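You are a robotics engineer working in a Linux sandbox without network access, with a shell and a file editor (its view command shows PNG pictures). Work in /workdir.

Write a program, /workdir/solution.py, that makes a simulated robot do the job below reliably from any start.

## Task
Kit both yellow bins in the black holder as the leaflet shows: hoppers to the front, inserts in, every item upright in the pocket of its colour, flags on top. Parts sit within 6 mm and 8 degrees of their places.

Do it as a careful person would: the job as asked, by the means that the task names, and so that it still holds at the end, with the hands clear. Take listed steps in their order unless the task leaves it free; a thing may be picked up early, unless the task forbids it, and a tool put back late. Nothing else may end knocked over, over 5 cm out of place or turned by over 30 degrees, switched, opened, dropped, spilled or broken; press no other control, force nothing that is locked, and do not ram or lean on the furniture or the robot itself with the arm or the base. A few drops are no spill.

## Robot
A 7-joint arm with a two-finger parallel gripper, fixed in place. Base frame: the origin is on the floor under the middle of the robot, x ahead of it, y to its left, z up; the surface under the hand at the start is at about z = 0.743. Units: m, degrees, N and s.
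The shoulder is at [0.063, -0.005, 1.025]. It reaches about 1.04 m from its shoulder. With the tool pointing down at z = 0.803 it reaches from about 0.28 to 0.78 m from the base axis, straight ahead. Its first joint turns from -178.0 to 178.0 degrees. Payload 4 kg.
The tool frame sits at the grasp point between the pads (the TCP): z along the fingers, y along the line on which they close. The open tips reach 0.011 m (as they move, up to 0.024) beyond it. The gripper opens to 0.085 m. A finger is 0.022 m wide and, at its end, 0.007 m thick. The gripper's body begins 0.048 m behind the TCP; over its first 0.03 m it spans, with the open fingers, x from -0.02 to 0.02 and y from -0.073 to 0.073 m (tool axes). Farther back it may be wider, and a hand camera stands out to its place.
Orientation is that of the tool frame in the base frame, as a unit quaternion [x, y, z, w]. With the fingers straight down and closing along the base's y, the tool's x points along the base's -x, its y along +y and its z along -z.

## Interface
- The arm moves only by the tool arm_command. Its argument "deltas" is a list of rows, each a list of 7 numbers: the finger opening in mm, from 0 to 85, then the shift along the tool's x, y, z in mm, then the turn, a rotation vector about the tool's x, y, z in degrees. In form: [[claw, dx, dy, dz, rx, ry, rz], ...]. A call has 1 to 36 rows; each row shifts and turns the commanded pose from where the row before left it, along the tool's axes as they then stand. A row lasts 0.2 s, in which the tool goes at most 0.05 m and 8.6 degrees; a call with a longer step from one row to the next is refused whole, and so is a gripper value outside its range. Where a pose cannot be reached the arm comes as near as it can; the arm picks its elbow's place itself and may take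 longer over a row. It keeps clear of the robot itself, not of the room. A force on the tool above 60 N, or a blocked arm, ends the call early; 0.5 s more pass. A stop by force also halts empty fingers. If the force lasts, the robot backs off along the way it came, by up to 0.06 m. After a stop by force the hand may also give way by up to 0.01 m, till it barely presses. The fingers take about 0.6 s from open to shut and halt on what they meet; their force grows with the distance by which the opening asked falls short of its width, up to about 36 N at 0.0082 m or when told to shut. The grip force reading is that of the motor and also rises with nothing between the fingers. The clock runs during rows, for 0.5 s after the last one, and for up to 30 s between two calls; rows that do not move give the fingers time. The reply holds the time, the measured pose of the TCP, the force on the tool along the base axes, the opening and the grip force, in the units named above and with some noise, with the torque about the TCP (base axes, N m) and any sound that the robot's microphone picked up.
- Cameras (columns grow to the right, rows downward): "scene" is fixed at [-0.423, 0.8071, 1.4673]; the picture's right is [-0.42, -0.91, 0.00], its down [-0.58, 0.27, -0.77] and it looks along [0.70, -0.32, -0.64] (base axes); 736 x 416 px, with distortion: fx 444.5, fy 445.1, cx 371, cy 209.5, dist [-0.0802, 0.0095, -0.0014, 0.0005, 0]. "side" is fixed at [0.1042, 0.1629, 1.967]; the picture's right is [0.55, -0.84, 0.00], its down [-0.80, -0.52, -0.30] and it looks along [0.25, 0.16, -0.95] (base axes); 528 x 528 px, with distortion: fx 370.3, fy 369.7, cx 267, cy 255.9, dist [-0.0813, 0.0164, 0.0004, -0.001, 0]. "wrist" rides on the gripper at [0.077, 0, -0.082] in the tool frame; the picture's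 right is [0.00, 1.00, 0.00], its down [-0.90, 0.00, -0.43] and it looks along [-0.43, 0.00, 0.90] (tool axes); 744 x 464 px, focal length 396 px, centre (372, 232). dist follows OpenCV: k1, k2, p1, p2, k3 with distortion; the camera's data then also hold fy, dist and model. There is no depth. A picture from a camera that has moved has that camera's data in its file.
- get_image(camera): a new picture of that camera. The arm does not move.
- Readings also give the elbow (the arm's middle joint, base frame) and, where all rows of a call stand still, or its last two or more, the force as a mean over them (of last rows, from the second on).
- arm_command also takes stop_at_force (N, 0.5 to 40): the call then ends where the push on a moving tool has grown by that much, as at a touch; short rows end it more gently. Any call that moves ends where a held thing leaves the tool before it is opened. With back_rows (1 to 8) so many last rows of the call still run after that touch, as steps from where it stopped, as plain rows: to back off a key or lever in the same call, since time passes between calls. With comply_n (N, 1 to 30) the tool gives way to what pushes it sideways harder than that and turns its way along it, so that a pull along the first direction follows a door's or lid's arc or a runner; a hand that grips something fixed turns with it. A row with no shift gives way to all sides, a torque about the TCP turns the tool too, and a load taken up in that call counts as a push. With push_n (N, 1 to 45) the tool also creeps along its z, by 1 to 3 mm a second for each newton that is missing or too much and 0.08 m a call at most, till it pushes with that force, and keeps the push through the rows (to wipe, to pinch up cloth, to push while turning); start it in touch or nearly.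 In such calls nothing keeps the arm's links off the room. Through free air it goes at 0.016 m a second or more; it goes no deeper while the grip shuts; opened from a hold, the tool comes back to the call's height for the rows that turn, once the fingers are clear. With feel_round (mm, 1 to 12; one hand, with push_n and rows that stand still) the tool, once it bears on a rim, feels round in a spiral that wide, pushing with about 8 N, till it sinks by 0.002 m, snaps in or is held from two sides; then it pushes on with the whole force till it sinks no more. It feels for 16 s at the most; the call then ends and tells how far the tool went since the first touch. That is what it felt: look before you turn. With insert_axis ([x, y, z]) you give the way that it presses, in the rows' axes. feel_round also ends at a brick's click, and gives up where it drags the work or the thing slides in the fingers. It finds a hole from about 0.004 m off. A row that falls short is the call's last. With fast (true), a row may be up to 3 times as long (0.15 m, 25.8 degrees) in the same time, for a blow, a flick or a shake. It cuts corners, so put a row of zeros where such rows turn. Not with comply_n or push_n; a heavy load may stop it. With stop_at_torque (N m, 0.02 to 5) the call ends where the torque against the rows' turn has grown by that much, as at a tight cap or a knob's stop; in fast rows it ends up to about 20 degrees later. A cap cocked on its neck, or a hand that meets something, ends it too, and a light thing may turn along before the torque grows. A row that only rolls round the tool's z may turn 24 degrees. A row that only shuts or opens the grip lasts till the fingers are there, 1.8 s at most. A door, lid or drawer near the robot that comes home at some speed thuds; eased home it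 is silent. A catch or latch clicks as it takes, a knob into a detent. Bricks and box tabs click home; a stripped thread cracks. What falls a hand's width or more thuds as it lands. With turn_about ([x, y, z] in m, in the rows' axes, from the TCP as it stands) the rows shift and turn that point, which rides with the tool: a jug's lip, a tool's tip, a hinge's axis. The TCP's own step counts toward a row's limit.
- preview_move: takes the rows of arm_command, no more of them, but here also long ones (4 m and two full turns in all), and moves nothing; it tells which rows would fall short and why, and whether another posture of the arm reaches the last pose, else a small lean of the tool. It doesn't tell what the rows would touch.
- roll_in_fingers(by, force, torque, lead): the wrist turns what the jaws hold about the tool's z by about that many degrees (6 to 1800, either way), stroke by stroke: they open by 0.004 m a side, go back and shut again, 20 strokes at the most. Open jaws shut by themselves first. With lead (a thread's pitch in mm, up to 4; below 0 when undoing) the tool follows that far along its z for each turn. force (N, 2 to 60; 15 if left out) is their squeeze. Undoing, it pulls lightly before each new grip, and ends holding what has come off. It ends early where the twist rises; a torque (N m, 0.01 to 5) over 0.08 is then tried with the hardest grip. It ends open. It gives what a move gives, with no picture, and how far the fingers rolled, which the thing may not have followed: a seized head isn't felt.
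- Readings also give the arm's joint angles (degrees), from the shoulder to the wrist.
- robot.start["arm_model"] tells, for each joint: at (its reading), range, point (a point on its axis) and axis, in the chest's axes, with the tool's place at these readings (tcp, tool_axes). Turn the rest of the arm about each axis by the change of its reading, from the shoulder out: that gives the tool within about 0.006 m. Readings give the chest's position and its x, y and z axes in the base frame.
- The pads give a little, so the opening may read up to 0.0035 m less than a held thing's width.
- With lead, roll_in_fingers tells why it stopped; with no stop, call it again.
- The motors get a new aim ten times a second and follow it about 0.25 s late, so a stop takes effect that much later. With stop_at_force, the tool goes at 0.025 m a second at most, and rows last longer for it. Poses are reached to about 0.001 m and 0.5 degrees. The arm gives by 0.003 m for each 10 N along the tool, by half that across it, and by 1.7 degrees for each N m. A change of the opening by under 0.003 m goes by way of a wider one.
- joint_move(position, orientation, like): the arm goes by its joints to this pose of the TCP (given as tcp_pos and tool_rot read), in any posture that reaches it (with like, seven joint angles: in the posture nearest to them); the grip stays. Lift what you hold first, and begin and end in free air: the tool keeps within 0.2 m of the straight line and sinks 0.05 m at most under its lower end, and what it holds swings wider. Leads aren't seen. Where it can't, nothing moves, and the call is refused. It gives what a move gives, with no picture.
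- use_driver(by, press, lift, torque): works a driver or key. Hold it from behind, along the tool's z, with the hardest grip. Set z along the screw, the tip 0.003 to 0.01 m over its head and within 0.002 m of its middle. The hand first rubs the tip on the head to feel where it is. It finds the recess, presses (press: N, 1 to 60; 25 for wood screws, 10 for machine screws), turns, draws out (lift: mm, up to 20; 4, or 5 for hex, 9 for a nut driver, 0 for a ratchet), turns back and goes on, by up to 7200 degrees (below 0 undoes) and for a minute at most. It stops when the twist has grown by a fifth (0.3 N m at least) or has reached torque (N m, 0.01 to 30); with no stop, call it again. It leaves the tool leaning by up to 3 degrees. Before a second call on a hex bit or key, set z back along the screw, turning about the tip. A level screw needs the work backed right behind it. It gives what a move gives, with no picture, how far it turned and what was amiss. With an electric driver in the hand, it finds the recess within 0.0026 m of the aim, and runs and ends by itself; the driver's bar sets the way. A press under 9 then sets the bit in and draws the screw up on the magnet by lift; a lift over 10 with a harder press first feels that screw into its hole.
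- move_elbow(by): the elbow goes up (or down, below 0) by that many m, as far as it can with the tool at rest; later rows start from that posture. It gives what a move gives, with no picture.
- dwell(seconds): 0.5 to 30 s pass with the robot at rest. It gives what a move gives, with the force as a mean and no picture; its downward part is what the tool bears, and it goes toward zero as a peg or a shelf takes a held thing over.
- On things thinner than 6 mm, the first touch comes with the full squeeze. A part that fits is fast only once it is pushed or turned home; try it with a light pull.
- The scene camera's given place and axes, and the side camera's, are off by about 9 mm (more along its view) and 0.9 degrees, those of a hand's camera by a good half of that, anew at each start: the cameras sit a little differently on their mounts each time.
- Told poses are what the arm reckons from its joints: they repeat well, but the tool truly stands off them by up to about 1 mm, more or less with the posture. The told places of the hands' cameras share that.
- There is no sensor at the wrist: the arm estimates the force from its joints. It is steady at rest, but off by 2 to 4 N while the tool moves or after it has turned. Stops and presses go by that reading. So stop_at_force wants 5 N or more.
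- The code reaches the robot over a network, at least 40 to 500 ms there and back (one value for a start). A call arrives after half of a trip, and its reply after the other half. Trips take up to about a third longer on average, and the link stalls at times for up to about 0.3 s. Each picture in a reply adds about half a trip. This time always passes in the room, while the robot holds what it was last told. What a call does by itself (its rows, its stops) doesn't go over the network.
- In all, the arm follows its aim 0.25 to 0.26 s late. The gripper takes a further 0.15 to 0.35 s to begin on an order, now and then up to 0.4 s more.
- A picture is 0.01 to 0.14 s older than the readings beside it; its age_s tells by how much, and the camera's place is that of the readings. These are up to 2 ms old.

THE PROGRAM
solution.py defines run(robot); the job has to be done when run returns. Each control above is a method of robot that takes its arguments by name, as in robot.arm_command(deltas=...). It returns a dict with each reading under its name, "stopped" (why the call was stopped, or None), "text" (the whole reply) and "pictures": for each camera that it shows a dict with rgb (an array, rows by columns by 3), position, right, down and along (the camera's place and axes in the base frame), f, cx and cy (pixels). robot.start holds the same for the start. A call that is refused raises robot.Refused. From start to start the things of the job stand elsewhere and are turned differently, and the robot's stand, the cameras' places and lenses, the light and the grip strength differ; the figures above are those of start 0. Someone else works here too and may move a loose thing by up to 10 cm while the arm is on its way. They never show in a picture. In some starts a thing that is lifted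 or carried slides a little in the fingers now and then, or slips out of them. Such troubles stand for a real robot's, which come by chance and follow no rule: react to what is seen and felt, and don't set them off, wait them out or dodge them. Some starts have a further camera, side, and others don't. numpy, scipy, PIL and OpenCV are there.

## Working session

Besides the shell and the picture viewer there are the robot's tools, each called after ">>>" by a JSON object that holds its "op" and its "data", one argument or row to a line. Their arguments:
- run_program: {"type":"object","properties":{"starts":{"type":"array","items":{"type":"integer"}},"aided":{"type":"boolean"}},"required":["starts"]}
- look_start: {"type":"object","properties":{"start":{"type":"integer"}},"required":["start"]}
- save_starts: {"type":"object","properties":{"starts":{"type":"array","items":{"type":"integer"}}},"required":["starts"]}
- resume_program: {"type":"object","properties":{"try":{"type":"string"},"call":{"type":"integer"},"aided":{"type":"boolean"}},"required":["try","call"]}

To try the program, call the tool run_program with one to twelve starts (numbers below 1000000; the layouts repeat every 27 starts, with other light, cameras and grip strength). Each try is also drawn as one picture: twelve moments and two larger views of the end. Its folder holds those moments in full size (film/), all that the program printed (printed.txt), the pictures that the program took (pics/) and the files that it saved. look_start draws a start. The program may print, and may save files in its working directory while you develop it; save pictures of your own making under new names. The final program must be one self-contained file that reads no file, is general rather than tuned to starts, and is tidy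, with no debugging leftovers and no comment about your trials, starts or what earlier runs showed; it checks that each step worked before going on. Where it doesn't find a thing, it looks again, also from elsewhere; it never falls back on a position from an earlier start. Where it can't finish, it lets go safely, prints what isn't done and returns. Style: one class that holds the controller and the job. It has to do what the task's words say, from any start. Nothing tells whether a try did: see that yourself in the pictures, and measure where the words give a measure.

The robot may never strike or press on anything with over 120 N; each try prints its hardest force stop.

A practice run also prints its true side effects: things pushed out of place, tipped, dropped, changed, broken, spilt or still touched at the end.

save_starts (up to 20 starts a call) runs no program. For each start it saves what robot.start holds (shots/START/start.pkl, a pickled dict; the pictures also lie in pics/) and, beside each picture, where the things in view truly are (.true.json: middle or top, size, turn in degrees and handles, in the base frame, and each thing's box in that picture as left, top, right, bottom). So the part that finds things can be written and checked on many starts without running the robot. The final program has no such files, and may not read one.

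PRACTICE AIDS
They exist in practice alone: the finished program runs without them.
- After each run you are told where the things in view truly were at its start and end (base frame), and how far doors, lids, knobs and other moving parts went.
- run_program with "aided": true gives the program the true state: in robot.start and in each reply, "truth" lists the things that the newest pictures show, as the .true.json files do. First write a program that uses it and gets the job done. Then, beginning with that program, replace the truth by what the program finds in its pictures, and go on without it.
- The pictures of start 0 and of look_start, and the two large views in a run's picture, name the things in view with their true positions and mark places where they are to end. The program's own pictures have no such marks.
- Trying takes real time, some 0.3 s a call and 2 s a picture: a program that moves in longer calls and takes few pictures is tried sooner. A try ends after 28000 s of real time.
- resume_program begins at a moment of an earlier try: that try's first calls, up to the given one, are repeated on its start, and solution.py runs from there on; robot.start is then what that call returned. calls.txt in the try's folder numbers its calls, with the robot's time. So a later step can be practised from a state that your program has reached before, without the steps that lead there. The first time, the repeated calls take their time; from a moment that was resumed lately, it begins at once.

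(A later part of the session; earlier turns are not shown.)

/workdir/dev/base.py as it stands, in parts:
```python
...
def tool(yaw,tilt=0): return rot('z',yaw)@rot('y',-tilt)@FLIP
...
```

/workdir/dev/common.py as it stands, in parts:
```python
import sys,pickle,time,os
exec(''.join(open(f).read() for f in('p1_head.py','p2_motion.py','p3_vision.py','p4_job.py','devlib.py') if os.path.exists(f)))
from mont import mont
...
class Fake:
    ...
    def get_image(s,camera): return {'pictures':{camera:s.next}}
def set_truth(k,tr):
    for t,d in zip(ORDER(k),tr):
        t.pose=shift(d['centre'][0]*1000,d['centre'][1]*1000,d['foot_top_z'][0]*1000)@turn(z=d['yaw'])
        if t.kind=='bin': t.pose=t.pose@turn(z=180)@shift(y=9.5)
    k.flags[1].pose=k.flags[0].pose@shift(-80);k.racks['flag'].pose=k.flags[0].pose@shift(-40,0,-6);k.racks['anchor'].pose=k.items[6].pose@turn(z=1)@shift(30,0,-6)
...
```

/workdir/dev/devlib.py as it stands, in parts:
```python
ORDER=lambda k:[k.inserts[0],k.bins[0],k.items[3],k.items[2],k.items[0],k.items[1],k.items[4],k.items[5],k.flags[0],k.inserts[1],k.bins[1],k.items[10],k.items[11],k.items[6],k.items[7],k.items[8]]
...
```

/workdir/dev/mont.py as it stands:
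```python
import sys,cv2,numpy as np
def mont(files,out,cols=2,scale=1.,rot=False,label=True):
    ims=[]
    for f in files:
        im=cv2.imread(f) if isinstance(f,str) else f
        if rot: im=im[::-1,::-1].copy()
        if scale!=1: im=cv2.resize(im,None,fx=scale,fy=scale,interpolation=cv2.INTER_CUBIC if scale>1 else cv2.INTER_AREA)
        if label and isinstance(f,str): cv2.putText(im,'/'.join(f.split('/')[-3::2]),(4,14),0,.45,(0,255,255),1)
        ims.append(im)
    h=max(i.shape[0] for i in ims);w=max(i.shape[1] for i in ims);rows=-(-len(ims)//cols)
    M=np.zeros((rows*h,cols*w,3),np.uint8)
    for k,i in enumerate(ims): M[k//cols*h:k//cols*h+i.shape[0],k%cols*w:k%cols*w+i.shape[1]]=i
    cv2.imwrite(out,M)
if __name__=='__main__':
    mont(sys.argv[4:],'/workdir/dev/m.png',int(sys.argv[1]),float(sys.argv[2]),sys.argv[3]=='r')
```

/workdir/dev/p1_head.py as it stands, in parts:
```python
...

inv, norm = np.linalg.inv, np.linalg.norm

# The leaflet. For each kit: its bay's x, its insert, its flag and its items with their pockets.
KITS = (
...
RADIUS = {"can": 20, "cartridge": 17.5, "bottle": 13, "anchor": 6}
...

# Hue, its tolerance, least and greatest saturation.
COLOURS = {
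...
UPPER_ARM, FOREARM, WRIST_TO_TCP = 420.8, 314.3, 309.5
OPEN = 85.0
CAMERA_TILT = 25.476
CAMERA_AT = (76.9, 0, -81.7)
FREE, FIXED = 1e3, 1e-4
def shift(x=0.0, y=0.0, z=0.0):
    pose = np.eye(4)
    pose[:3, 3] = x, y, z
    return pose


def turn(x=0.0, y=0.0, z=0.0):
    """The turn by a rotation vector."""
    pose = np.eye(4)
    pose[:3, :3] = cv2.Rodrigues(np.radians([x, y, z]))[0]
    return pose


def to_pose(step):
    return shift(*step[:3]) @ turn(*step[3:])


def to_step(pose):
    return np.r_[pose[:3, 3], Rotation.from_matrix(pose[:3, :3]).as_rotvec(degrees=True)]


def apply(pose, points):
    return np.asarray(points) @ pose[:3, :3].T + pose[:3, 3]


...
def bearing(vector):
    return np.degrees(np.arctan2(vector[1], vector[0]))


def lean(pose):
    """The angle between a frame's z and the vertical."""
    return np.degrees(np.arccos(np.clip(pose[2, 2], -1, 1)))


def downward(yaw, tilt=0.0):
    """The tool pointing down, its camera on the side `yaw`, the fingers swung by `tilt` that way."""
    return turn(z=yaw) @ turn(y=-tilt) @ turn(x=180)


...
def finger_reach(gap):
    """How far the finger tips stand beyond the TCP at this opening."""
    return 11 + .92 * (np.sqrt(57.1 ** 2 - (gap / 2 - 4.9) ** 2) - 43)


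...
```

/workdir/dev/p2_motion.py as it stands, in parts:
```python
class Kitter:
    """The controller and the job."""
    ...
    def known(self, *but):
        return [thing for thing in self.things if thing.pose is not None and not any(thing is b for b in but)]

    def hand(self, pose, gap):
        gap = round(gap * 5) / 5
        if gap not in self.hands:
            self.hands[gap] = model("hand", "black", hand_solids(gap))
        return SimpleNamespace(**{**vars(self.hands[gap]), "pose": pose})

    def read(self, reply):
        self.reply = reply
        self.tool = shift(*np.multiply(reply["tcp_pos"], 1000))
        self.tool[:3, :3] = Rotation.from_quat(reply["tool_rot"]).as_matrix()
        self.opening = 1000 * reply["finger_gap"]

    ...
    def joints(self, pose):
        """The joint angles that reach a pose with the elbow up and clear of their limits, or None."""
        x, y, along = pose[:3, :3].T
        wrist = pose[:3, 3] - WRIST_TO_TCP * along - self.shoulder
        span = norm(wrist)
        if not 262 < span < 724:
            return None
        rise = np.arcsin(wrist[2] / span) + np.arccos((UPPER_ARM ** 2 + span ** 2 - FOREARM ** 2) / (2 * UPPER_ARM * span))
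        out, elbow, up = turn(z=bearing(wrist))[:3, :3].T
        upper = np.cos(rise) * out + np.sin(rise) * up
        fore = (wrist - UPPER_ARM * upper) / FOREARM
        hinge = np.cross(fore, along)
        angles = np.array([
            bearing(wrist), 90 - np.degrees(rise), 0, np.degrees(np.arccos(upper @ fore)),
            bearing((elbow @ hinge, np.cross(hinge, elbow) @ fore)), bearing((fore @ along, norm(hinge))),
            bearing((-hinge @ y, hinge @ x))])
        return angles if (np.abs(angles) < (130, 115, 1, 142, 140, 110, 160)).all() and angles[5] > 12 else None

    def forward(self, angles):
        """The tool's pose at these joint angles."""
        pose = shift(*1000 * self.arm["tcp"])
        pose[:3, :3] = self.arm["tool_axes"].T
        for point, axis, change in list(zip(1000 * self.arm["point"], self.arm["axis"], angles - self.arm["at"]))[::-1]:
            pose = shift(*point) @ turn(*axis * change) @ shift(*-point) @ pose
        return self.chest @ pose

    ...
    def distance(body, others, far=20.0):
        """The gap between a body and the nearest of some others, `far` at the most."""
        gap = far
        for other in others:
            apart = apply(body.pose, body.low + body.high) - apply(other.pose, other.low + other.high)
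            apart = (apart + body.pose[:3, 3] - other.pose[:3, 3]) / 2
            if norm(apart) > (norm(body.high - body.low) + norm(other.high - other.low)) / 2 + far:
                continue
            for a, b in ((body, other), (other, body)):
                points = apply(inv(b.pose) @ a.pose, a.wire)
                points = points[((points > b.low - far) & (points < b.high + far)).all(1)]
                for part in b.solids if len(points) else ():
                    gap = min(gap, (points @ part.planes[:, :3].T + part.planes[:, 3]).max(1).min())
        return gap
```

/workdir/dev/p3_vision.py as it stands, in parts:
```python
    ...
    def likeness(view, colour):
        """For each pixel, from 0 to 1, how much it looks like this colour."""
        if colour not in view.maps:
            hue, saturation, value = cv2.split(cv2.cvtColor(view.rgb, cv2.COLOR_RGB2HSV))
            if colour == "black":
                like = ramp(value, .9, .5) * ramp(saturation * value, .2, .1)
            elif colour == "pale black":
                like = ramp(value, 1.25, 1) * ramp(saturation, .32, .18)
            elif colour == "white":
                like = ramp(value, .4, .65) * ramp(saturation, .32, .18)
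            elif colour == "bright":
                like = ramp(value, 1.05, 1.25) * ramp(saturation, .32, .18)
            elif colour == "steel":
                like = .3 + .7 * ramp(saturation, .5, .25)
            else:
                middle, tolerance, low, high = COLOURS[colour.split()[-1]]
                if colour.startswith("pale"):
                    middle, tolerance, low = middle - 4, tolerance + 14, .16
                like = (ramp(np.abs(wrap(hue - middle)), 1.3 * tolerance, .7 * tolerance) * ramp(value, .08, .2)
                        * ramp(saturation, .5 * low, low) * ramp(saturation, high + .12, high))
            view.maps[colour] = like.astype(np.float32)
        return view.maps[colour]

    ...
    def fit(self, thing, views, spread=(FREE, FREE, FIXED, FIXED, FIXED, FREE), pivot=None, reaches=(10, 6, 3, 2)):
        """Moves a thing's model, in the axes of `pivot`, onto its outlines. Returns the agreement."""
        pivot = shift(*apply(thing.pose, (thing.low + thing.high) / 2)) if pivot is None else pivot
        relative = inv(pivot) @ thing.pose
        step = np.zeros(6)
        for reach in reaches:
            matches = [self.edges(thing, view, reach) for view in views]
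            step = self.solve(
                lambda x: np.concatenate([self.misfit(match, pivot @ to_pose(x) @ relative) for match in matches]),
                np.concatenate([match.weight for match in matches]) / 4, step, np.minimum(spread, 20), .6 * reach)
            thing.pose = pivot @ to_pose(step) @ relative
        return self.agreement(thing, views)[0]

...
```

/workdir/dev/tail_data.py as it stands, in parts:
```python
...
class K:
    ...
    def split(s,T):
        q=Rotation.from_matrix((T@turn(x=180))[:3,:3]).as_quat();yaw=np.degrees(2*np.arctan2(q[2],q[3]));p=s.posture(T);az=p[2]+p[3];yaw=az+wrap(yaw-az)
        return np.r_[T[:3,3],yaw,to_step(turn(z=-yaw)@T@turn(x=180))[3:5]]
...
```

```bash
cd /workdir/dev; python3 - <<'E'
p=open('p2_motion.py').read()
a=p.index('            apart = apply(body.pose');b=p.index('            for a, b in ((body')
p=p[:a]+'''            if norm(middle(body) - middle(other)) > (norm(body.high - body.low) + norm(other.high - other.low)) / 2 + far:
                continue
'''+p[b:]
p+='''
    def load(self, tool):
        """The hand, and what it holds, with the tool at this pose."""
        bodies = [self.hand(tool, self.opening if self.held else self.gap)]
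        return bodies + [posed(self.held, tool @ inv(self.grip))] if self.held else bodies

    def raised(self, tool, bodies=None):
        """The pose straight above `tool` at which the hand and its load pass over all that stands on the bench."""
        lowest = min(apply(body.pose, body.wire)[:, 2].min() for body in bodies or self.load(tool))
        return shift(z=max(0, self.table + PASSING_HEIGHT - lowest)) @ tool

    # ---------------------------------------------------------------- moving

    def move(self, goal, step=30.0, **options):
        """Takes the tool along a straight line. Tells whether it got there."""
        way = to_step(inv(self.tool) @ goal)
        count = int(max(norm(way[:3]) / step, norm(way[3:]) / 6)) + 1
        path = [to_pose(way * share) for share in np.linspace(0, 1, min(count, 35) + 1)]
        rows = [[self.gap, *to_step(inv(a) @ b).tolist()] for a, b in zip(path, path[1:] + path[-1:])]
        self.read(self.robot.arm_command(deltas=rows, **options))
        return not self.reply["stopped"] and norm(self.tool[:3, 3] - goal[:3, 3]) < 5

    def fingers(self, gap):
        self.gap = float(min(gap, OPEN))
        self.read(self.robot.arm_command(deltas=[[self.gap, 0, 0, 0, 0, 0, 0]] * 3))

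    def free_way(self, stops):
        """Whether the hand and its load stay clear as the joints turn evenly from one posture to the next."""
        others = self.known(self.held)
        for start, end in zip(stops, stops[1:]):
            for angles in np.linspace(start, end, int(np.abs(end - start).max() / 5) + 3)[1:]:
                if min(self.distance(body, others, 8) for body in self.load(self.forward(angles))) < 8:
                    return False
        return True

    def travel(self, goal):
        """Swings the arm through free air to a pose, by way of a higher one if need be."""
        start, end = np.array(self.reply["joint angles"]), self.joints(goal)
        if end is None:
            raise Trouble("out of reach")
        ways = [[start, end]] + [[start, (start + end) / 2 - (0, up, 0, 0, 0, -up / 2, 0), end] for up in (6, 14, 25)]
        way = next((way for way in ways if self.free_way(way)), None)
        if way is None:
            raise Trouble("no free way")
        for angles in way[1:]:
            pose = goal if angles is end else self.forward(angles)
            self.read(self.robot.joint_move(position=(pose[:3, 3] / 1000).tolist(), like=angles.tolist(),
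                                            orientation=Rotation.from_matrix(pose[:3, :3]).as_quat().tolist()))
            if self.reply["stopped"]:
                raise Trouble(self.reply["stopped"])
'''
p=p.replace('''return SimpleNamespace(**{**vars(self.hands[gap]), "pose": pose})''','return posed(self.hands[gap], pose)')
open('p2_motion.py','w').write(p)
p=open('p1_head.py').read()
p=p.replace('OPEN = 85.0\n','OPEN = 85.0\nPASSING_HEIGHT = 165\n')
p=p.replace('inv, norm = np.linalg.inv, np.linalg.norm\n','inv, norm = np.linalg.inv, np.linalg.norm\nTrouble = RuntimeError\n')
p=p.rstrip('\n')+'''


def posed(thing, pose):
    return SimpleNamespace(**{**vars(thing), "pose": pose})


def middle(thing):
    return apply(thing.pose, (thing.low + thing.high) / 2)

'''
open('p1_head.py','w').write(p)
p=open('p3_vision.py').read()
p=p.replace('shift(*apply(thing.pose, (thing.low + thing.high) / 2))','shift(*middle(thing))').replace('middle, tolerance','centre, tolerance').replace('middle - 4','centre - 4').replace('hue - middle','hue - centre')
open('p3_vision.py','w').write(p)
E
cat > build.sh <<'E'
#!/bin/bash
cd /workdir/dev
if [ -n "$1" ]; then cat p1_head.py p2_motion.py p3_vision.py p4_job.py devlib.py "$1" > ../solution.py; else cat p1_head.py p2_motion.py p3_vision.py p4_job.py > ../solution.py; fi
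python3 -m py_compile ../solution.py
E
chmod +x build.sh; touch p4_job.py; echo >> p3_vision.py
cat > tail_bin.py <<'E'
import pickle
def run(robot):
    k=Kitter(robot);tr=robot.start['truth']
    for t,d in zip(ORDER(k),tr):
        t.pose=shift(d['centre'][0]*1000,d['centre'][1]*1000,740)@turn(z=d['yaw'])
        if t.kind=='bin': t.pose=t.pose@turn(z=180)@shift(y=9.5)
    b=k.bins[0];V=[]
    def st(w,T=None):
        r=k.reply;o=robot.get_image(camera='wrist');d=[t for t in o['truth'] if t['name']=='kit bin'][0]
        V.append(dict(pic=o['pictures']['wrist'],scene=robot.get_image(camera='scene')['pictures']['scene'] if 'up' in w else None,truth=o['truth'],tool=k.tool,gap=k.opening,w=w))
        print(w,r['time'],r['stopped'],r['wrist_force'],r['moment'],r['finger_gap'],r['grasp_force'],d['centre'],d['yaw'],d['tilt'],'' if T is None else to_step(inv(T)@k.tool).round(1));return d
    for name,G in (('side',shift(65.5,-3,117)@downward(90,0)@shift(z=0)),('sidedeep',shift(65.5,-3,112)@downward(90,25)),('back',shift(0,116,117)@downward(180,20))):
        k.fingers(50);T=b.pose@G
        k.travel(k.raised(T));st('hover',k.raised(T));print(k.reply['joint angles'])
        k.move(T,stop_at_force=8);k.fingers(0);st(name,T)
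        k.move(shift(z=60)@T,step=8);st('up')
        k.move(shift(z=160)@T,step=15);st('up2')
        k.move(shift(z=60)@T,step=15)
        k.move(T,stop_at_force=12);st('down',T);k.fingers(50);k.move(k.raised(T));d=st('off')
        b.pose=shift(d['centre'][0]*1000,d['centre'][1]*1000,740)@turn(z=d['yaw']+180)@shift(y=9.5)
    pickle.dump(V,open('views.pkl','wb'))
E
./build.sh tail_bin.py
```

```text
(no output)
```

>>> {"op": "run_program", "data": {
  "starts": [9],
  "aided": true
}}

```text
start 9: the program ran to its end; ended at 88 s after 54 calls; force stops 0; side effects: none; picture: runs/007_start9/film.png
truly, at the start (base frame, m): pocket insert middle [0.497, 0.249, 0.802], turned 4.0 degrees; kit bin middle [0.411, 0.517, 0.803], turned 89.0 degrees; chain spray can middle [0.78, 0.268, 0.804], turned 105.0 degrees; grease cartridge middle [0.618, -0.08, 0.806], turned 15.0 degrees; threadlocker bottle middle [0.294, -0.295, 0.801], turned -93.0 degrees; oil bottle middle [0.367, 0.162, 0.801], turned -72.0 degrees; sensor carton middle [0.592, -0.267, 0.799], turned -79.0 degrees; fuse carton middle [0.389, 0.225, 0.799], turned -73.0 degrees; kit flag middle [0.663, 0.137, 0.767], turned -67.0 degrees; pocket insert middle [0.491, -0.348, 0.802], turned 4.0 degrees; kit bin middle [0.43, -0.599, 0.803], turned -109.0 degrees; safety pin carton middle [0.366, -0.423, 0.799], turned -76.0 degrees; shim carton middle [0.303, 0.391, 0.799], turned -144.0 degrees; floor anchor middle [0.359, -0.295, 0.811], turned -90.0 degrees; floor anchor middle [0.36, -0.355, 0.811], turned -87.0 degrees; resin cartridge middle [0.308, 0.142, 0.806], turned -40.0 degrees
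truly, at the end (base frame, m): pocket insert middle [0.497, 0.249, 0.802], turned 4.0 degrees; kit bin middle [0.411, 0.515, 0.803], turned 89.0 degrees; chain spray can middle [0.78, 0.268, 0.804], turned 105.0 degrees; grease cartridge middle [0.618, -0.08, 0.806], turned 15.0 degrees; threadlocker bottle middle [0.294, -0.295, 0.801], turned -93.0 degrees; oil bottle middle [0.367, 0.162, 0.801], turned -72.0 degrees; sensor carton middle [0.592, -0.267, 0.799], turned -79.0 degrees; fuse carton middle [0.389, 0.225, 0.799], turned -73.0 degrees; kit flag middle [0.663, 0.137, 0.767], turned -67.0 degrees; pocket insert middle [0.491, -0.348, 0.802], turned 4.0 degrees; kit bin middle [0.43, -0.599, 0.803], turned -109.0 degrees; safety pin carton middle [0.366, -0.423, 0.799], turned -76.0 degrees; shim carton middle [0.303, 0.391, 0.799], turned -144.0 degrees; floor anchor middle [0.359, -0.295, 0.811], turned -90.0 degrees; floor anchor middle [0.36, -0.355, 0.811], turned -87.0 degrees; resin cartridge middle [0.308, 0.142, 0.806], turned -40.0 degrees
hover 12.1 None [-2.8, 1.1, 0.3] [0.16, -0.62, -0.63] 0.0504 0.1 [0.411, 0.517, 0.803] 89.0 0 [ 0.   0.2 -0.1  0.1 -0.2  0. ]
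[51.8, 41.5, 0.7, 68.0, -0.7, 70.6, -52.0]
side 17.9 None [0.7, -1.7, 0.7] [0.31, 0.15, 0.06] 0.0112 30.5 [0.41, 0.516, 0.804] 89.0 0 [ 0.2 -0.1 -0.3  0.3  0.3  0. ]
up 20.5 None [0.3, 0.2, -2.1] [-0.27, -0.02, -0.1] 0.0112 31.2 [0.41, 0.515, 0.862] 89.0 2 
up2 23.2 None [0.6, 0.2, -2.8] [-0.23, 0.15, -0.05] 0.0112 31.5 [0.41, 0.515, 0.962] 89.0 2 
down 29.3 None [2.2, -0.9, 3.4] [0.31, 0.69, 0.08] 0.0112 30.9 [0.411, 0.516, 0.804] 89.0 1 [ 0.6  0.1 -1.3  0.6  0.3  0. ]
off 33.2 None [3.0, -1.1, 0.8] [0.14, 0.5, -0.16] 0.0504 0.0 [0.411, 0.516, 0.803] 89.0 0 
hover 37.1 None [2.4, -2.4, 1.7] [0.26, 0.49, 0.14] 0.0504 0.0 [0.411, 0.516, 0.803] 89.0 0 [ 0.2  0.4  0.3 -0.  -0.   0.1]
[64.3, 34.4, 1.6, 87.2, 28.3, 50.6, -80.9]
sidedeep 43.1 None [-1.3, 2.2, 0.4] [-0.14, -0.13, 0.06] 0.0112 30.5 [0.411, 0.516, 0.804] 89.0 0 [ 0.2 -0.1 -0.4  0.4  0.1  0.3]
up 45.8 None [-0.4, 1.4, -4.4] [-0.41, -0.25, -0.22] 0.0112 30.5 [0.41, 0.515, 0.861] 89.0 2 
up2 48.5 None [-0.3, 0.9, -2.9] [-0.27, -0.06, -0.11] 0.0112 30.9 [0.411, 0.514, 0.962] 89.0 1 
down 54.4 None [0.1, -1.4, -0.5] [0.1, -0.18, 0.04] 0.0112 30.1 [0.411, 0.516, 0.804] 89.0 0 [ 0.6 -1.  -1.4  0.5 -0.   0.2]
off 57.8 None [-0.5, -0.5, 0.9] [0.14, 0.01, -0.17] 0.0504 0.0 [0.411, 0.516, 0.803] 89.0 0 
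hover 67.0 None [1.7, -0.8, -0.6] [0.18, 0.28, 0.03] 0.0504 0.1 [0.411, 0.516, 0.803] 89.0 0 [-0.1 -0.2  0.1 -0.  -0.1  0.2]
[40.5, 49.8, -0.3, 54.6, -16.3, 63.0, 53.9]
back 72.5 None [-0.6, -0.6, 2.5] [0.01, 0.28, 0.06] 0.0148 31.1 [0.411, 0.516, 0.804] 89.0 0 [ 0.   0.1 -0.4  0.7 -0.1  0.2]
up 75.1 None [-1.0, -0.6, -1.2] [0.03, -0.34, 0.02] 0.014 31.0 [0.413, 0.517, 0.855] 89.0 4 
up2 77.8 None [-0.7, -1.4, -1.1] [0.07, -0.3, 0.11] 0.014 31.0 [0.414, 0.517, 0.955] 89.0 3 
down 83.7 None [2.5, 1.1, 3.2] [-0.35, 0.99, 0.28] 0.014 31.4 [0.411, 0.515, 0.804] 89.0 1 [-0.2  0.6 -2.6  1.6  0.   0.5]
off 87.7 None [-0.2, 0.6, 0.2] [-0.16, 0.05, 0.05] 0.0504 0.2 [0.411, 0.515, 0.803] 89.0 0
```

```bash
cd /workdir/dev
python3 - <<'E'
p=open('p1_head.py').read()
p=p.replace('''# Hue, its tol''','''# How things are held: the finger tips' height, the length of pad in use, and places (x, y, yaw, width).
HOLDS = {
    "bin": (95, 24, [(x, y, 90, 11) for x in (-65.5, 65.5) for y in (-3, -43, 37)] + [(0, 116.5, 0, 14.5)]),
    "insert": (92, 18, [(0, 0, 0, 22), (0, 0, 90, 18)]), "carton": (88, 18, [(0, 0, 0, 28), (0, 0, 90, 40)]),
    "can": (95, 18, [(0, 0, 0, 40)]), "cartridge": (88, 15, [(0, 0, 0, 35)]), "bottle": (89, 10, [(0, 0, 0, 16)]),
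    "anchor": (115.5, 10, [(0, 0, 0, 12)]), "flag": (26, 10, [(0, 0, 0, 6)]),
}

# Hue, its tol''')
open('p1_head.py','w').write(p)
E
cat > p4_job.py <<'E'
    # ---------------------------------------------------------------- planning

    @staticmethod
    def holds(thing, tilt):
        """The ways to hold a thing with the tool tilted so: the tool's pose in its frame, and the width."""
        tips, length, places = HOLDS[thing.kind]
        height = tips + length * np.cos(np.radians(tilt)) + 9 * np.sin(np.radians(abs(tilt)))
        return [(shift(x, y, height) @ downward(yaw + side, tilt) @ shift(z=length - finger_reach(width)), width)
                for x, y, yaw, width in places for side in (0, 180)]

    def merit(self, thing, pose, grip, gap):
        """How well the hand can come down on a thing at `pose` and go up again; None if it can't."""
        body, tool = posed(thing, pose), pose @ grip
        above = self.raised(tool, [body])
        low, high = self.joints(tool), self.joints(above)
        if low is None or high is None or np.abs(low - high).max() > 60 or tool[2, 2] > -.3:
            return None
        others = self.known(thing)
        hands = [self.hand(at, gap) for at in (tool, shift(z=25) @ tool, above)]
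        if self.distance(hands[0], [body], 2) < 2 or apply(tool, hands[0].wire)[:, 2].min() < self.table + 1.5:
            return None
        room = min([self.distance(hand, others, 10) for hand in hands] + [self.distance(hands[2], others) - 10])
        return None if room < 2 else room - .02 * np.abs(low[[4, 6]]).sum() - .1 * norm(grip[:2, 3])

    def plan(self, thing, goals, tilts):
        """The best way to take a thing from where it is to one of the goals, or None."""
        spins = range(0, 360, 15 if thing.kind in RADIUS else 180 if thing.kind in ("carton", "flag") else 360)
        best = None
        for tilt in tilts:
            cost = abs(tilt) * (.35 if tilt > 0 else .45)
            if best and best.merit > 10 - cost - 7 * (thing.kind == "bin"):
                break
            for grip, width in self.holds(thing, tilt):
                ends = []
                for poses, gap in ((goals, width + 10), ([thing.pose @ turn(z=spin) for spin in spins], width + 18)):
                    rated = [(self.merit(thing, pose, grip, gap), pose) for pose in poses]
                    rated = [pair for pair in rated if pair[0] is not None]
                    if not rated:
                        break
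                    ends.append(max(rated, key=lambda pair: pair[0]))
                else:
                    merit = ends[0][0] + ends[1][0] - cost
                    if best is None or merit > best.merit:
                        best = SimpleNamespace(merit=merit, grip=grip, width=width, goal=ends[0][1], start=ends[1][1])
        return best

E
cat > t2.py <<'E'
exec(open('common.py').read())
import json,glob
for n in map(int,sys.argv[1:]) if sys.argv[1:] else range(27):
    tr=json.load(open(glob.glob(f'../shots/{n}/pics/*scene*.true.json')[0]))
    tr=tr if isinstance(tr,list) else tr.get('things',tr)
    k=Kitter(Fake(n));set_truth(k,tr)
    m=(k.inserts[0].pose+k.inserts[1].pose)[:3,3]/2;hd=45 if tr[0]['yaw']>20 else 0
    k.holder.pose=shift(m[0],m[1],740)@turn(z=hd-90)@shift(y=-70);k.leaflet.pose=k.holder.pose@shift(y=260)
    out=[];t0=time.time()
    for t in k.parts:
        g=t.parent.pose@t.seat
        if t.pose is not None:
            p=k.plan(t,[g],(0,10,-10,20,-20,30,-30,45,60))
            if p: out.append('%d'%round(180-lean(p.grip))+('(%d,%d)'%tuple(p.grip[:2,3]) if t.kind=='bin' else ''))
            else:
                G=[g@turn(z=180)] if t.kind=='bin' else [k.holder.pose@shift(-300,70)@turn(z=a) for a in range(0,360,45)]
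                p=k.plan(t,G,(0,10,20,30,45,60,70));out.append(t.name+(':stage%d(%d,%d)'%(180-lean(p.grip),*p.grip[:2,3]) if p else ':NONE'))
        t.pose=g
    print(n,*out,round(time.time()-t0))
E
python3 t2.py
```

```text
0 0(-65,37) 20(0,116) 0 10 0 0 0 0 0 black carton:stage30(0,-2) 0 0 0 0 0 20 30 3
1 0(65,-3) 45(0,116) 0 0 0 0 0 0 0 0 0 0 0 0 0 0 10 2
2 0(65,-3) 45(0,116) 0 10 0 0 0 10 0 10 0 0 0 10 0 0 0 3
3 20(65,-42) 20(-65,-42) 0 0 0 0 0 0 10 0 0 0 0 0 0 20 45 2
4 10(65,-42) 0(-65,-3) 0 0 0 0 10 0 0 black carton:NONE 0 0 0 0 0 20 30 3
5 0(65,-3) yellow bin:stage45(0,116) 0 20 0 0 10 0 0 0 0 0 0 10 0 0 0 3
6 yellow bin:NONE 10(65,36) 10 0 0 0 0 0 0 45 0 0 10 0 0 20 45 2
7 0(-65,37) yellow bin:NONE 0 10 0 0 0 0 0 0 0 0 0 20 0 10 30 2
8 0(65,-43) 10(-65,-2) 0 0 0 0 0 0 0 black carton:stage30(0,-2) 0 0 0 0 10 0 0 2
9 0(65,-3) 0(65,37) 0 0 0 0 0 20 0 0 0 0 0 0 0 0 0 2
10 0(65,-3) 30(0,116) 0 0 0 0 0 0 0 0 0 0 0 0 0 0 0 2
11 0(65,-3) yellow bin:NONE 0 20 0 0 0 blue can:NONE 0 45 0 0 0 20 10 10 0 3
12 0(65,-3) yellow bin:stage30(0,116) 0 10 0 0 0 0 0 black carton:stage19(0,-1) 0 0 0 0 0 10 20 3
13 0(65,-3) yellow bin:NONE 0 10 0 0 0 0 0 0 0 0 0 20 0 0 0 3
14 0(65,-3) yellow bin:NONE 0 20 0 0 0 0 20 20 0 0 10 10 0 20 0 2
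15 0(65,-43) 20(-65,-2) 0 0 0 0 10 0 0 0 0 0 0 0 0 0 20 2
16 10(65,-2) 20(-65,-42) 0 10 0 0 10 10 0 10 0 0 0 0 0 10 20 2
17 20(65,-42) yellow bin:NONE 0 0 0 0 20 0 0 black carton:stage19(0,-1) 0 0 0 0 0 45 45 2
18 10(65,-42) 20(-65,-42) 0 0 0 0 10 10 0 45 0 0 0 0 20 30 45 2
19 45(0,116) 0(-65,-3) 0 0 0 0 0 blue can:stage45(2,0) 0 0 0 0 0 0 0 10 20 2
20 0(65,-3) yellow bin:stage30(0,116) 0 10 0 0 0 0 20 30 0 0 0 0 0 0 0 2
21 0(-65,37) yellow bin:stage45(0,116) 0 30 0 0 10 0 20 0 0 0 0 10 0 0 0 3
22 0(65,-3) 20(-65,-2) 0 0 0 0 0 10 10 0 0 0 0 0 0 10 20 3
23 10(-65,-3) 20(-65,-42) 0 0 0 0 10 0 0 0 0 0 0 20 0 0 20 2
24 10(65,-42) 10(-65,-2) 0 0 0 0 0 10 0 0 0 0 0 0 0 20 green flag:NONE 2
25 0(65,37) yellow bin:NONE 0 10 0 0 0 0 0 0 0 0 0 0 0 red flag:NONE green flag:NONE 3
26 yellow bin:NONE 20(65,-42) 10 0 0 0 red cartridge:NONE 0 0 0 0 0 0 0 0 30 45 4
```

```bash
cd /workdir/dev; sed -i 's/262 < span < 724/262 < span < 727/' p2_motion.py
cat > p4_job.py <<'E'
    # ---------------------------------------------------------------- planning

    @staticmethod
    def holds(thing, tilt):
        """The ways to hold a thing with the tool tilted so: the tool's pose in its frame, and the width."""
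        tips, length, places = HOLDS[thing.kind]
        height = tips + length * np.cos(np.radians(tilt)) + 9 * np.sin(np.radians(abs(tilt)))
        return [(shift(x, y, height) @ downward(yaw + side, tilt) @ shift(z=length - finger_reach(width)), width)
                for x, y, yaw, width in places for side in (0, 180)]

    def access(self, thing, pose, grip, gap):
        """The tool's way up from a thing at `pose`, first straight, then back if need be, and its merit; or None."""
        body, tool = posed(thing, pose), pose @ grip
        low = self.joints(tool)
        if low is None or tool[2, 2] > -.3:
            return None
        hand, others = self.hand(tool, gap), self.known(thing)
        if self.distance(hand, [body], 2) < 2 or apply(tool, hand.wire)[:, 2].min() < self.table + 1.5:
            return None
        room = self.distance(hand, others, 10)
        clear = shift(z=45 if thing.kind == "anchor" else 30) @ tool
        inward = turn(z=bearing(self.shoulder - apply(tool, (0, 0, -WRIST_TO_TCP))))[:3, 0]
        for back in (0, 20, 40, 60, 80) if room >= 2 else ():
            above = shift(*back * inward) @ self.raised(tool, [body])
            high = self.joints(above)
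            if high is None or self.joints(clear) is None or np.abs(low - high).max() > 60:
                continue
            for at in np.linspace(clear, above, 6 if back else 3):
                bodies = [posed(hand, at)] + [posed(thing, at @ inv(grip))] * (back > 0)
                room = min(self.distance(one, others, room) for one in bodies)
            merit = room - .02 * np.abs(low[[4, 6]]).sum() - .1 * norm(grip[:2, 3]) - .05 * back
            return SimpleNamespace(pose=pose, clear=clear, above=above, merit=merit) if room >= 2 else None
        return None

    def plan(self, thing, goals, tilts):
        """The best way to take a thing from where it is to one of the goals, or None."""
        spins = range(0, 360, 15 if thing.kind in RADIUS else 180 if thing.kind in ("carton", "flag") else 360)
        starts = [thing.pose @ turn(z=spin) for spin in spins]
        plans = []
        for tilt in tilts:
            if plans and abs(tilt) > abs(plans[0].tilt) + 20:
                break
            for grip, width in self.holds(thing, tilt):
                start = best_of(self.access(thing, pose, grip, width + 18) for pose in starts)
                goal = start and best_of(self.access(thing, pose, grip, width + 10) for pose in goals)
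                if goal:
                    plans.append(SimpleNamespace(tilt=tilt, grip=grip, width=width, start=start, goal=goal,
                                                 merit=start.merit + goal.merit - .3 * abs(tilt) + .05 * tilt))
        return best_of(plans)

E
cat >> p1_head.py <<'E'

def best_of(options):
    return max(filter(None, options), key=lambda option: option.merit, default=None)

E
python3 t2.py
```

```text
0 0(-65,-3) 10(65,36) 0 0 0 0 0 0 0 black carton:stage30(0,-2) 0 0 0 0 0 0 10 12
1 0(65,-3) 10(-65,-42) 0 0 0 0 0 0 0 0 0 0 0 0 0 0 0 11
2 0(65,-3) 45(0,116) 0 0 0 0 0 10 0 10 0 0 0 0 0 0 0 8
3 20(65,-2) 10(-65,-42) 0 0 0 0 0 0 0 0 0 0 0 0 0 20 30 8
4 0(65,-3) 0(-65,-3) 0 0 0 0 0 0 0 black carton:NONE 0 0 0 0 0 10 20 8
5 0(65,-3) 30(0,116) 0 10 0 0 10 0 0 0 0 0 0 0 0 0 0 9
6 yellow bin:NONE 0(65,-3) 0 0 0 0 0 0 0 30 0 0 10 0 0 10 20 9
7 0(-65,-3) yellow bin:NONE 0 0 0 0 0 0 0 0 0 0 0 10 0 10 20 8
8 0(65,-3) 10(-65,-2) 0 0 0 0 0 0 0 30 0 0 0 0 10 0 0 8
9 0(65,-3) 0(65,-3) 0 0 0 0 0 20 0 0 0 0 0 0 0 0 0 8
10 0(65,-3) 20(0,116) 0 0 0 0 0 0 0 0 0 0 0 0 0 0 0 11
11 0(65,-3) yellow bin:NONE 0 10 0 0 0 blue can:NONE 0 20 0 0 0 10 0 0 0 7
12 0(65,-3) 20(65,36) 0 10 0 0 0 0 0 black carton:stage10(0,0) 0 0 0 0 0 0 10 8
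13 0(65,-3) yellow bin:NONE 0 0 0 0 0 0 0 0 0 0 0 0 0 0 0 10
14 0(65,-3) 20(-65,-2) 0 10 0 0 0 0 10 10 0 0 0 0 0 20 0 9
15 0(65,-3) 0(-65,-43) 0 0 0 0 0 0 0 0 0 0 0 0 0 0 0 8
16 10(65,-2) 10(-65,-42) 0 0 0 0 10 10 0 0 0 0 0 0 0 0 10 9
17 10(65,-42) 20(-65,-2) 0 0 0 0 10 0 10 45 0 0 0 0 0 10 20 7
18 10(65,-2) 10(-65,-42) 0 0 0 0 0 0 10 30 0 0 0 0 0 0 20 8
19 20(65,-2) 0(-65,-3) 0 0 0 0 0 30 0 0 0 0 10 0 0 0 10 7
20 0(65,-3) 20(65,36) 0 0 0 0 0 0 0 10 0 0 0 0 0 0 0 9
21 0(65,-3) yellow bin:stage30(0,116) 0 10 0 0 0 0 10 0 0 0 0 0 0 0 0 9
22 0(65,-3) 10(-65,-2) 0 0 0 0 0 10 0 0 0 0 0 0 0 0 0 8
23 0(-65,-3) 10(-65,-42) 0 0 0 0 0 0 0 0 0 0 0 20 0 0 10 7
24 0(65,-43) 0(-65,-3) 0 0 0 0 0 0 0 0 0 0 0 0 0 20 green flag:NONE 8
25 0(65,37) 20(-65,-42) 0 0 0 0 0 0 10 0 0 0 0 0 0 0 0 8
26 20(65,-42) 10(-65,-2) 0 0 0 0 red cartridge:NONE 0 0 0 0 0 10 0 0 10 30 7
```

```bash
cd /workdir/dev; sed -i 's/for y in (-3, -43, 37)\] + \[(0, 116.5, 0, 14.5)\]/for y in (-3, -43, 37, -73, 67, -98)] + [(0, 116.5, 0, 14.5)]/' p1_head.py; python3 t2.py 6 7 11 13 21 2 5 | cut -c1-60
python3 - <<'E'
p=open('/workdir/dev/tail_bin.py').read()
a=p.index("    for name,G in");b=p.index("        k.fingers(50);T=")
p=p[:a]+"    for name,G in (('y73',shift(65.5,-73,120)@downward(90,30)@shift(z=.2)),('y98',shift(65.5,-98,120)@downward(90,30))):\n"+p[b:]
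p=p.replace("st('up2')","k.travel(turn(z=-30)@k.tool);k.travel(shift(z=160)@T);st('up2')")
open('/workdir/dev/tail_bin.py','w').write(p)
E
./build.sh tail_bin.py
```

```text
6 20(65,-72) 0(65,-3) 0 0 0 0 0 0 0 30 0 0 10 0 0 10 20 7
7 0(-65,-3) 20(-65,-72) 0 0 0 0 0 0 0 0 0 0 0 10 0 10 20 7
11 0(65,-3) yellow bin:NONE 0 10 0 0 0 blue can:NONE 0 20 0 
13 0(65,-3) yellow bin:NONE 0 0 0 0 0 0 0 0 0 0 0 0 0 0 0 7
21 0(65,-3) yellow bin:stage30(0,116) 0 10 0 0 0 0 10 0 0 0 
2 0(65,-3) 45(0,116) 0 0 0 0 0 10 0 10 0 0 0 0 0 0 0 8
5 0(65,-3) 30(0,116) 0 10 0 0 10 0 0 0 0 0 0 0 0 0 0 8
```

>>> {"op": "run_program", "data": {
  "starts": [9],
  "aided": true
}}

```text
start 9: the program ran to its end; ended at 67 s after 40 calls; force stops 0; side effects: none; picture: runs/008_start9/film.png
truly, at the start (base frame, m): pocket insert middle [0.497, 0.249, 0.802], turned 4.0 degrees; kit bin middle [0.411, 0.517, 0.803], turned 89.0 degrees; chain spray can middle [0.78, 0.268, 0.804], turned 105.0 degrees; grease cartridge middle [0.618, -0.08, 0.806], turned 15.0 degrees; threadlocker bottle middle [0.294, -0.295, 0.801], turned -93.0 degrees; oil bottle middle [0.367, 0.162, 0.801], turned -72.0 degrees; sensor carton middle [0.592, -0.267, 0.799], turned -79.0 degrees; fuse carton middle [0.389, 0.225, 0.799], turned -73.0 degrees; kit flag middle [0.663, 0.137, 0.767], turned -67.0 degrees; pocket insert middle [0.491, -0.348, 0.802], turned 4.0 degrees; kit bin middle [0.43, -0.599, 0.803], turned -109.0 degrees; safety pin carton middle [0.366, -0.423, 0.799], turned -76.0 degrees; shim carton middle [0.303, 0.391, 0.799], turned -144.0 degrees; floor anchor middle [0.359, -0.295, 0.811], turned -90.0 degrees; floor anchor middle [0.36, -0.355, 0.811], turned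 -87.0 degrees; resin cartridge middle [0.308, 0.142, 0.806], turned -40.0 degrees
truly, at the end (base frame, m): pocket insert middle [0.497, 0.249, 0.802], turned 4.0 degrees; kit bin middle [0.411, 0.515, 0.803], turned 87.0 degrees; chain spray can middle [0.78, 0.268, 0.804], turned 105.0 degrees; grease cartridge middle [0.618, -0.08, 0.806], turned 15.0 degrees; threadlocker bottle middle [0.294, -0.295, 0.801], turned -93.0 degrees; oil bottle middle [0.367, 0.162, 0.801], turned -72.0 degrees; sensor carton middle [0.592, -0.267, 0.799], turned -79.0 degrees; fuse carton middle [0.389, 0.225, 0.799], turned -73.0 degrees; kit flag middle [0.663, 0.137, 0.767], turned -67.0 degrees; pocket insert middle [0.491, -0.348, 0.802], turned 4.0 degrees; kit bin middle [0.43, -0.599, 0.803], turned -109.0 degrees; safety pin carton middle [0.366, -0.423, 0.799], turned -76.0 degrees; shim carton middle [0.303, 0.391, 0.799], turned -144.0 degrees; floor anchor middle [0.359, -0.295, 0.811], turned -90.0 degrees; floor anchor middle [0.36, -0.355, 0.811], turned -87.0 degrees; resin cartridge middle [0.308, 0.142, 0.806], turned -40.0 degrees
hover 14.4 None [-1.7, 0.3, -0.7] [0.01, -0.59, -0.51] 0.0504 0.1 [0.411, 0.517, 0.803] 89.0 0 [-0.4 -0.3 -0.1  0.   0.1  0.1]
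[74.2, 31.8, 0.6, 94.8, 37.8, 51.4, -98.4]
y73 19.9 None [0.0, -1.2, 1.3] [0.19, 0.29, 0.15] 0.0116 30.6 [0.41, 0.516, 0.804] 89.0 0 [ 0.3  0.3 -0.   0.2  0.1  0.1]
up 22.6 None [-0.2, 0.3, -3.5] [-0.2, 0.13, -0.13] 0.0116 31.4 [0.41, 0.516, 0.861] 89.0 1 
up2 30.0 None [-0.9, 0.3, -1.4] [-0.23, 0.25, -0.09] 0.0116 31.2 [0.41, 0.515, 0.962] 89.0 1 
down 35.9 None [0.2, -1.1, 1.3] [0.45, 0.06, 0.05] 0.0116 30.7 [0.411, 0.516, 0.804] 89.0 1 [ 1.1 -0.2 -1.1  0.3  0.3  0.4]
off 39.6 None [-1.0, 1.2, 0.4] [-0.17, -0.12, -0.21] 0.0496 0.0 [0.411, 0.516, 0.803] 88.0 0 
hover 42.1 None [-0.4, -0.1, -1.5] [0.11, -0.14, 0.01] 0.0496 0.1 [0.411, 0.516, 0.803] 88.0 0 [-0.2 -0.1 -0.2  0.2  0.3  0.1]
[77.3, 31.4, 0.5, 95.6, 37.7, 53.1, -102.1]
y98 47.9 None [-1.1, 0.2, 0.1] [0.18, -0.15, 0.12] 0.0116 30.9 [0.411, 0.516, 0.804] 88.0 0 [ 0.5  0.  -0.5  0.1 -0.3 -0.1]
up 50.5 None [-1.9, 0.0, -1.3] [-0.3, 0.08, -0.02] 0.0116 30.6 [0.411, 0.514, 0.86] 88.0 1 
up2 57.8 None [0.6, 0.8, -0.8] [-0.16, 0.43, -0.03] 0.0116 31.0 [0.411, 0.515, 0.962] 88.0 1 
down 63.7 None [-0.2, -0.6, -0.2] [0.25, 0.05, -0.01] 0.0116 30.8 [0.411, 0.515, 0.804] 88.0 0 [ 0.5  0.2 -1.1  0.4  0.1  0.4]
off 67.0 None [-0.2, -1.1, -0.9] [0.17, -0.06, 0.05] 0.0496 0.0 [0.411, 0.515, 0.803] 87.0 0
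```

```bash
cd /workdir/dev
sed -i 's/for y in (-3, -43, 37, -73, 67, -98)\] + \[(0, 116.5, 0, 14.5)\]/for y in range(-114, 91, 34)]\n            + [(x, 116.5, 0, 14.5) for x in (-35, 0, 35)]/' p1_head.py; python3 t2.py 11 13 21 | cut -c1-60
cat > t3.py <<'E'
exec(open('t2.py').read().split('    out=[]')[0])
t=k.bins[1];k.bins[0].pose=k.holder.pose@k.bins[0].seat;g=k.holder.pose@t.seat
for tilt in (0,10,20,30,45,60,70):
    for grip,w in k.holds(t,tilt):
        if k.joints(t.pose@grip) is not None: print(tilt,grip[:2,3].round(),'self',round(k.distance(k.hand(t.pose@grip,w+18),[t]),1),'oth',round(k.distance(k.hand(t.pose@grip,w+18),k.known(t)),1),bool(k.access(t,t.pose,grip,w+18)),bool(k.access(t,g,grip,w+10)),k.joints(g@grip) is not None)
E
python3 t3.py 11; python3 t3.py 13
```

```text
11 0(65,-12) yellow bin:NONE 0 10 0 0 0 blue can:NONE 0 20 0
13 0(65,-12) yellow bin:NONE 0 0 0 0 0 0 0 0 0 0 0 0 0 0 0 9
21 0(-65,22) yellow bin:stage30(0,116) 0 10 0 0 0 0 10 0 0 0
30 [ -66. -114.] self 9.0 oth 20.0 True False True
45 [ -66. -114.] self 9.0 oth 20.0 True False False
45 [-66. -80.] self 7.7 oth 20.0 True False False
45 [-66. -46.] self 7.7 oth 20.0 True False False
60 [ -66. -114.] self 9.0 oth 5.0 True False False
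60 [-66. -80.] self -2.3 oth 17.8 False False False
60 [-66. -46.] self -3.1 oth 20.0 False False False
60 [-66. -12.] self -3.8 oth 20.0 False False False
60 [-66.  22.] self -4.0 oth 20.0 False False False
60 [  66. -114.] self 9.0 oth 20.0 True False False
70 [ -66. -114.] self 9.0 oth -12.6 False False False
70 [-66. -80.] self -5.2 oth -3.9 False False False
70 [-66. -46.] self -13.8 oth 5.9 False False False
70 [-66. -12.] self -17.1 oth 15.6 False False False
70 [-66.  22.] self -21.0 oth 20.0 False False False
70 [-66.  56.] self -21.0 oth 20.0 False False False
70 [  66. -114.] self 9.0 oth 20.0 True False False
70 [ 66. -80.] self -5.2 oth 20.0 False False False
45 [ -66. -114.] self 9.0 oth 20.0 True False False
45 [-66. -80.] self 7.7 oth 20.0 True False False
60 [ -66. -114.] self 9.0 oth 20.0 True False False
60 [-66. -80.] self -2.3 oth 20.0 False False False
60 [-66. -46.] self -3.1 oth 20.0 False False False
60 [-66. -12.] self -3.8 oth 20.0 False False False
60 [-35. 116.] self -12.6 oth 20.0 False False True
70 [ -66. -114.] self 9.0 oth 20.0 True False False
70 [-66. -80.] self -5.2 oth 20.0 False False False
70 [-66. -46.] self -13.8 oth 20.0 False False False
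70 [-66. -12.] self -17.1 oth 20.0 False False False
70 [-35. 116.] self -14.1 oth 20.0 False False True
70 [  0. 116.] self -13.5 oth 20.0 False False True
```

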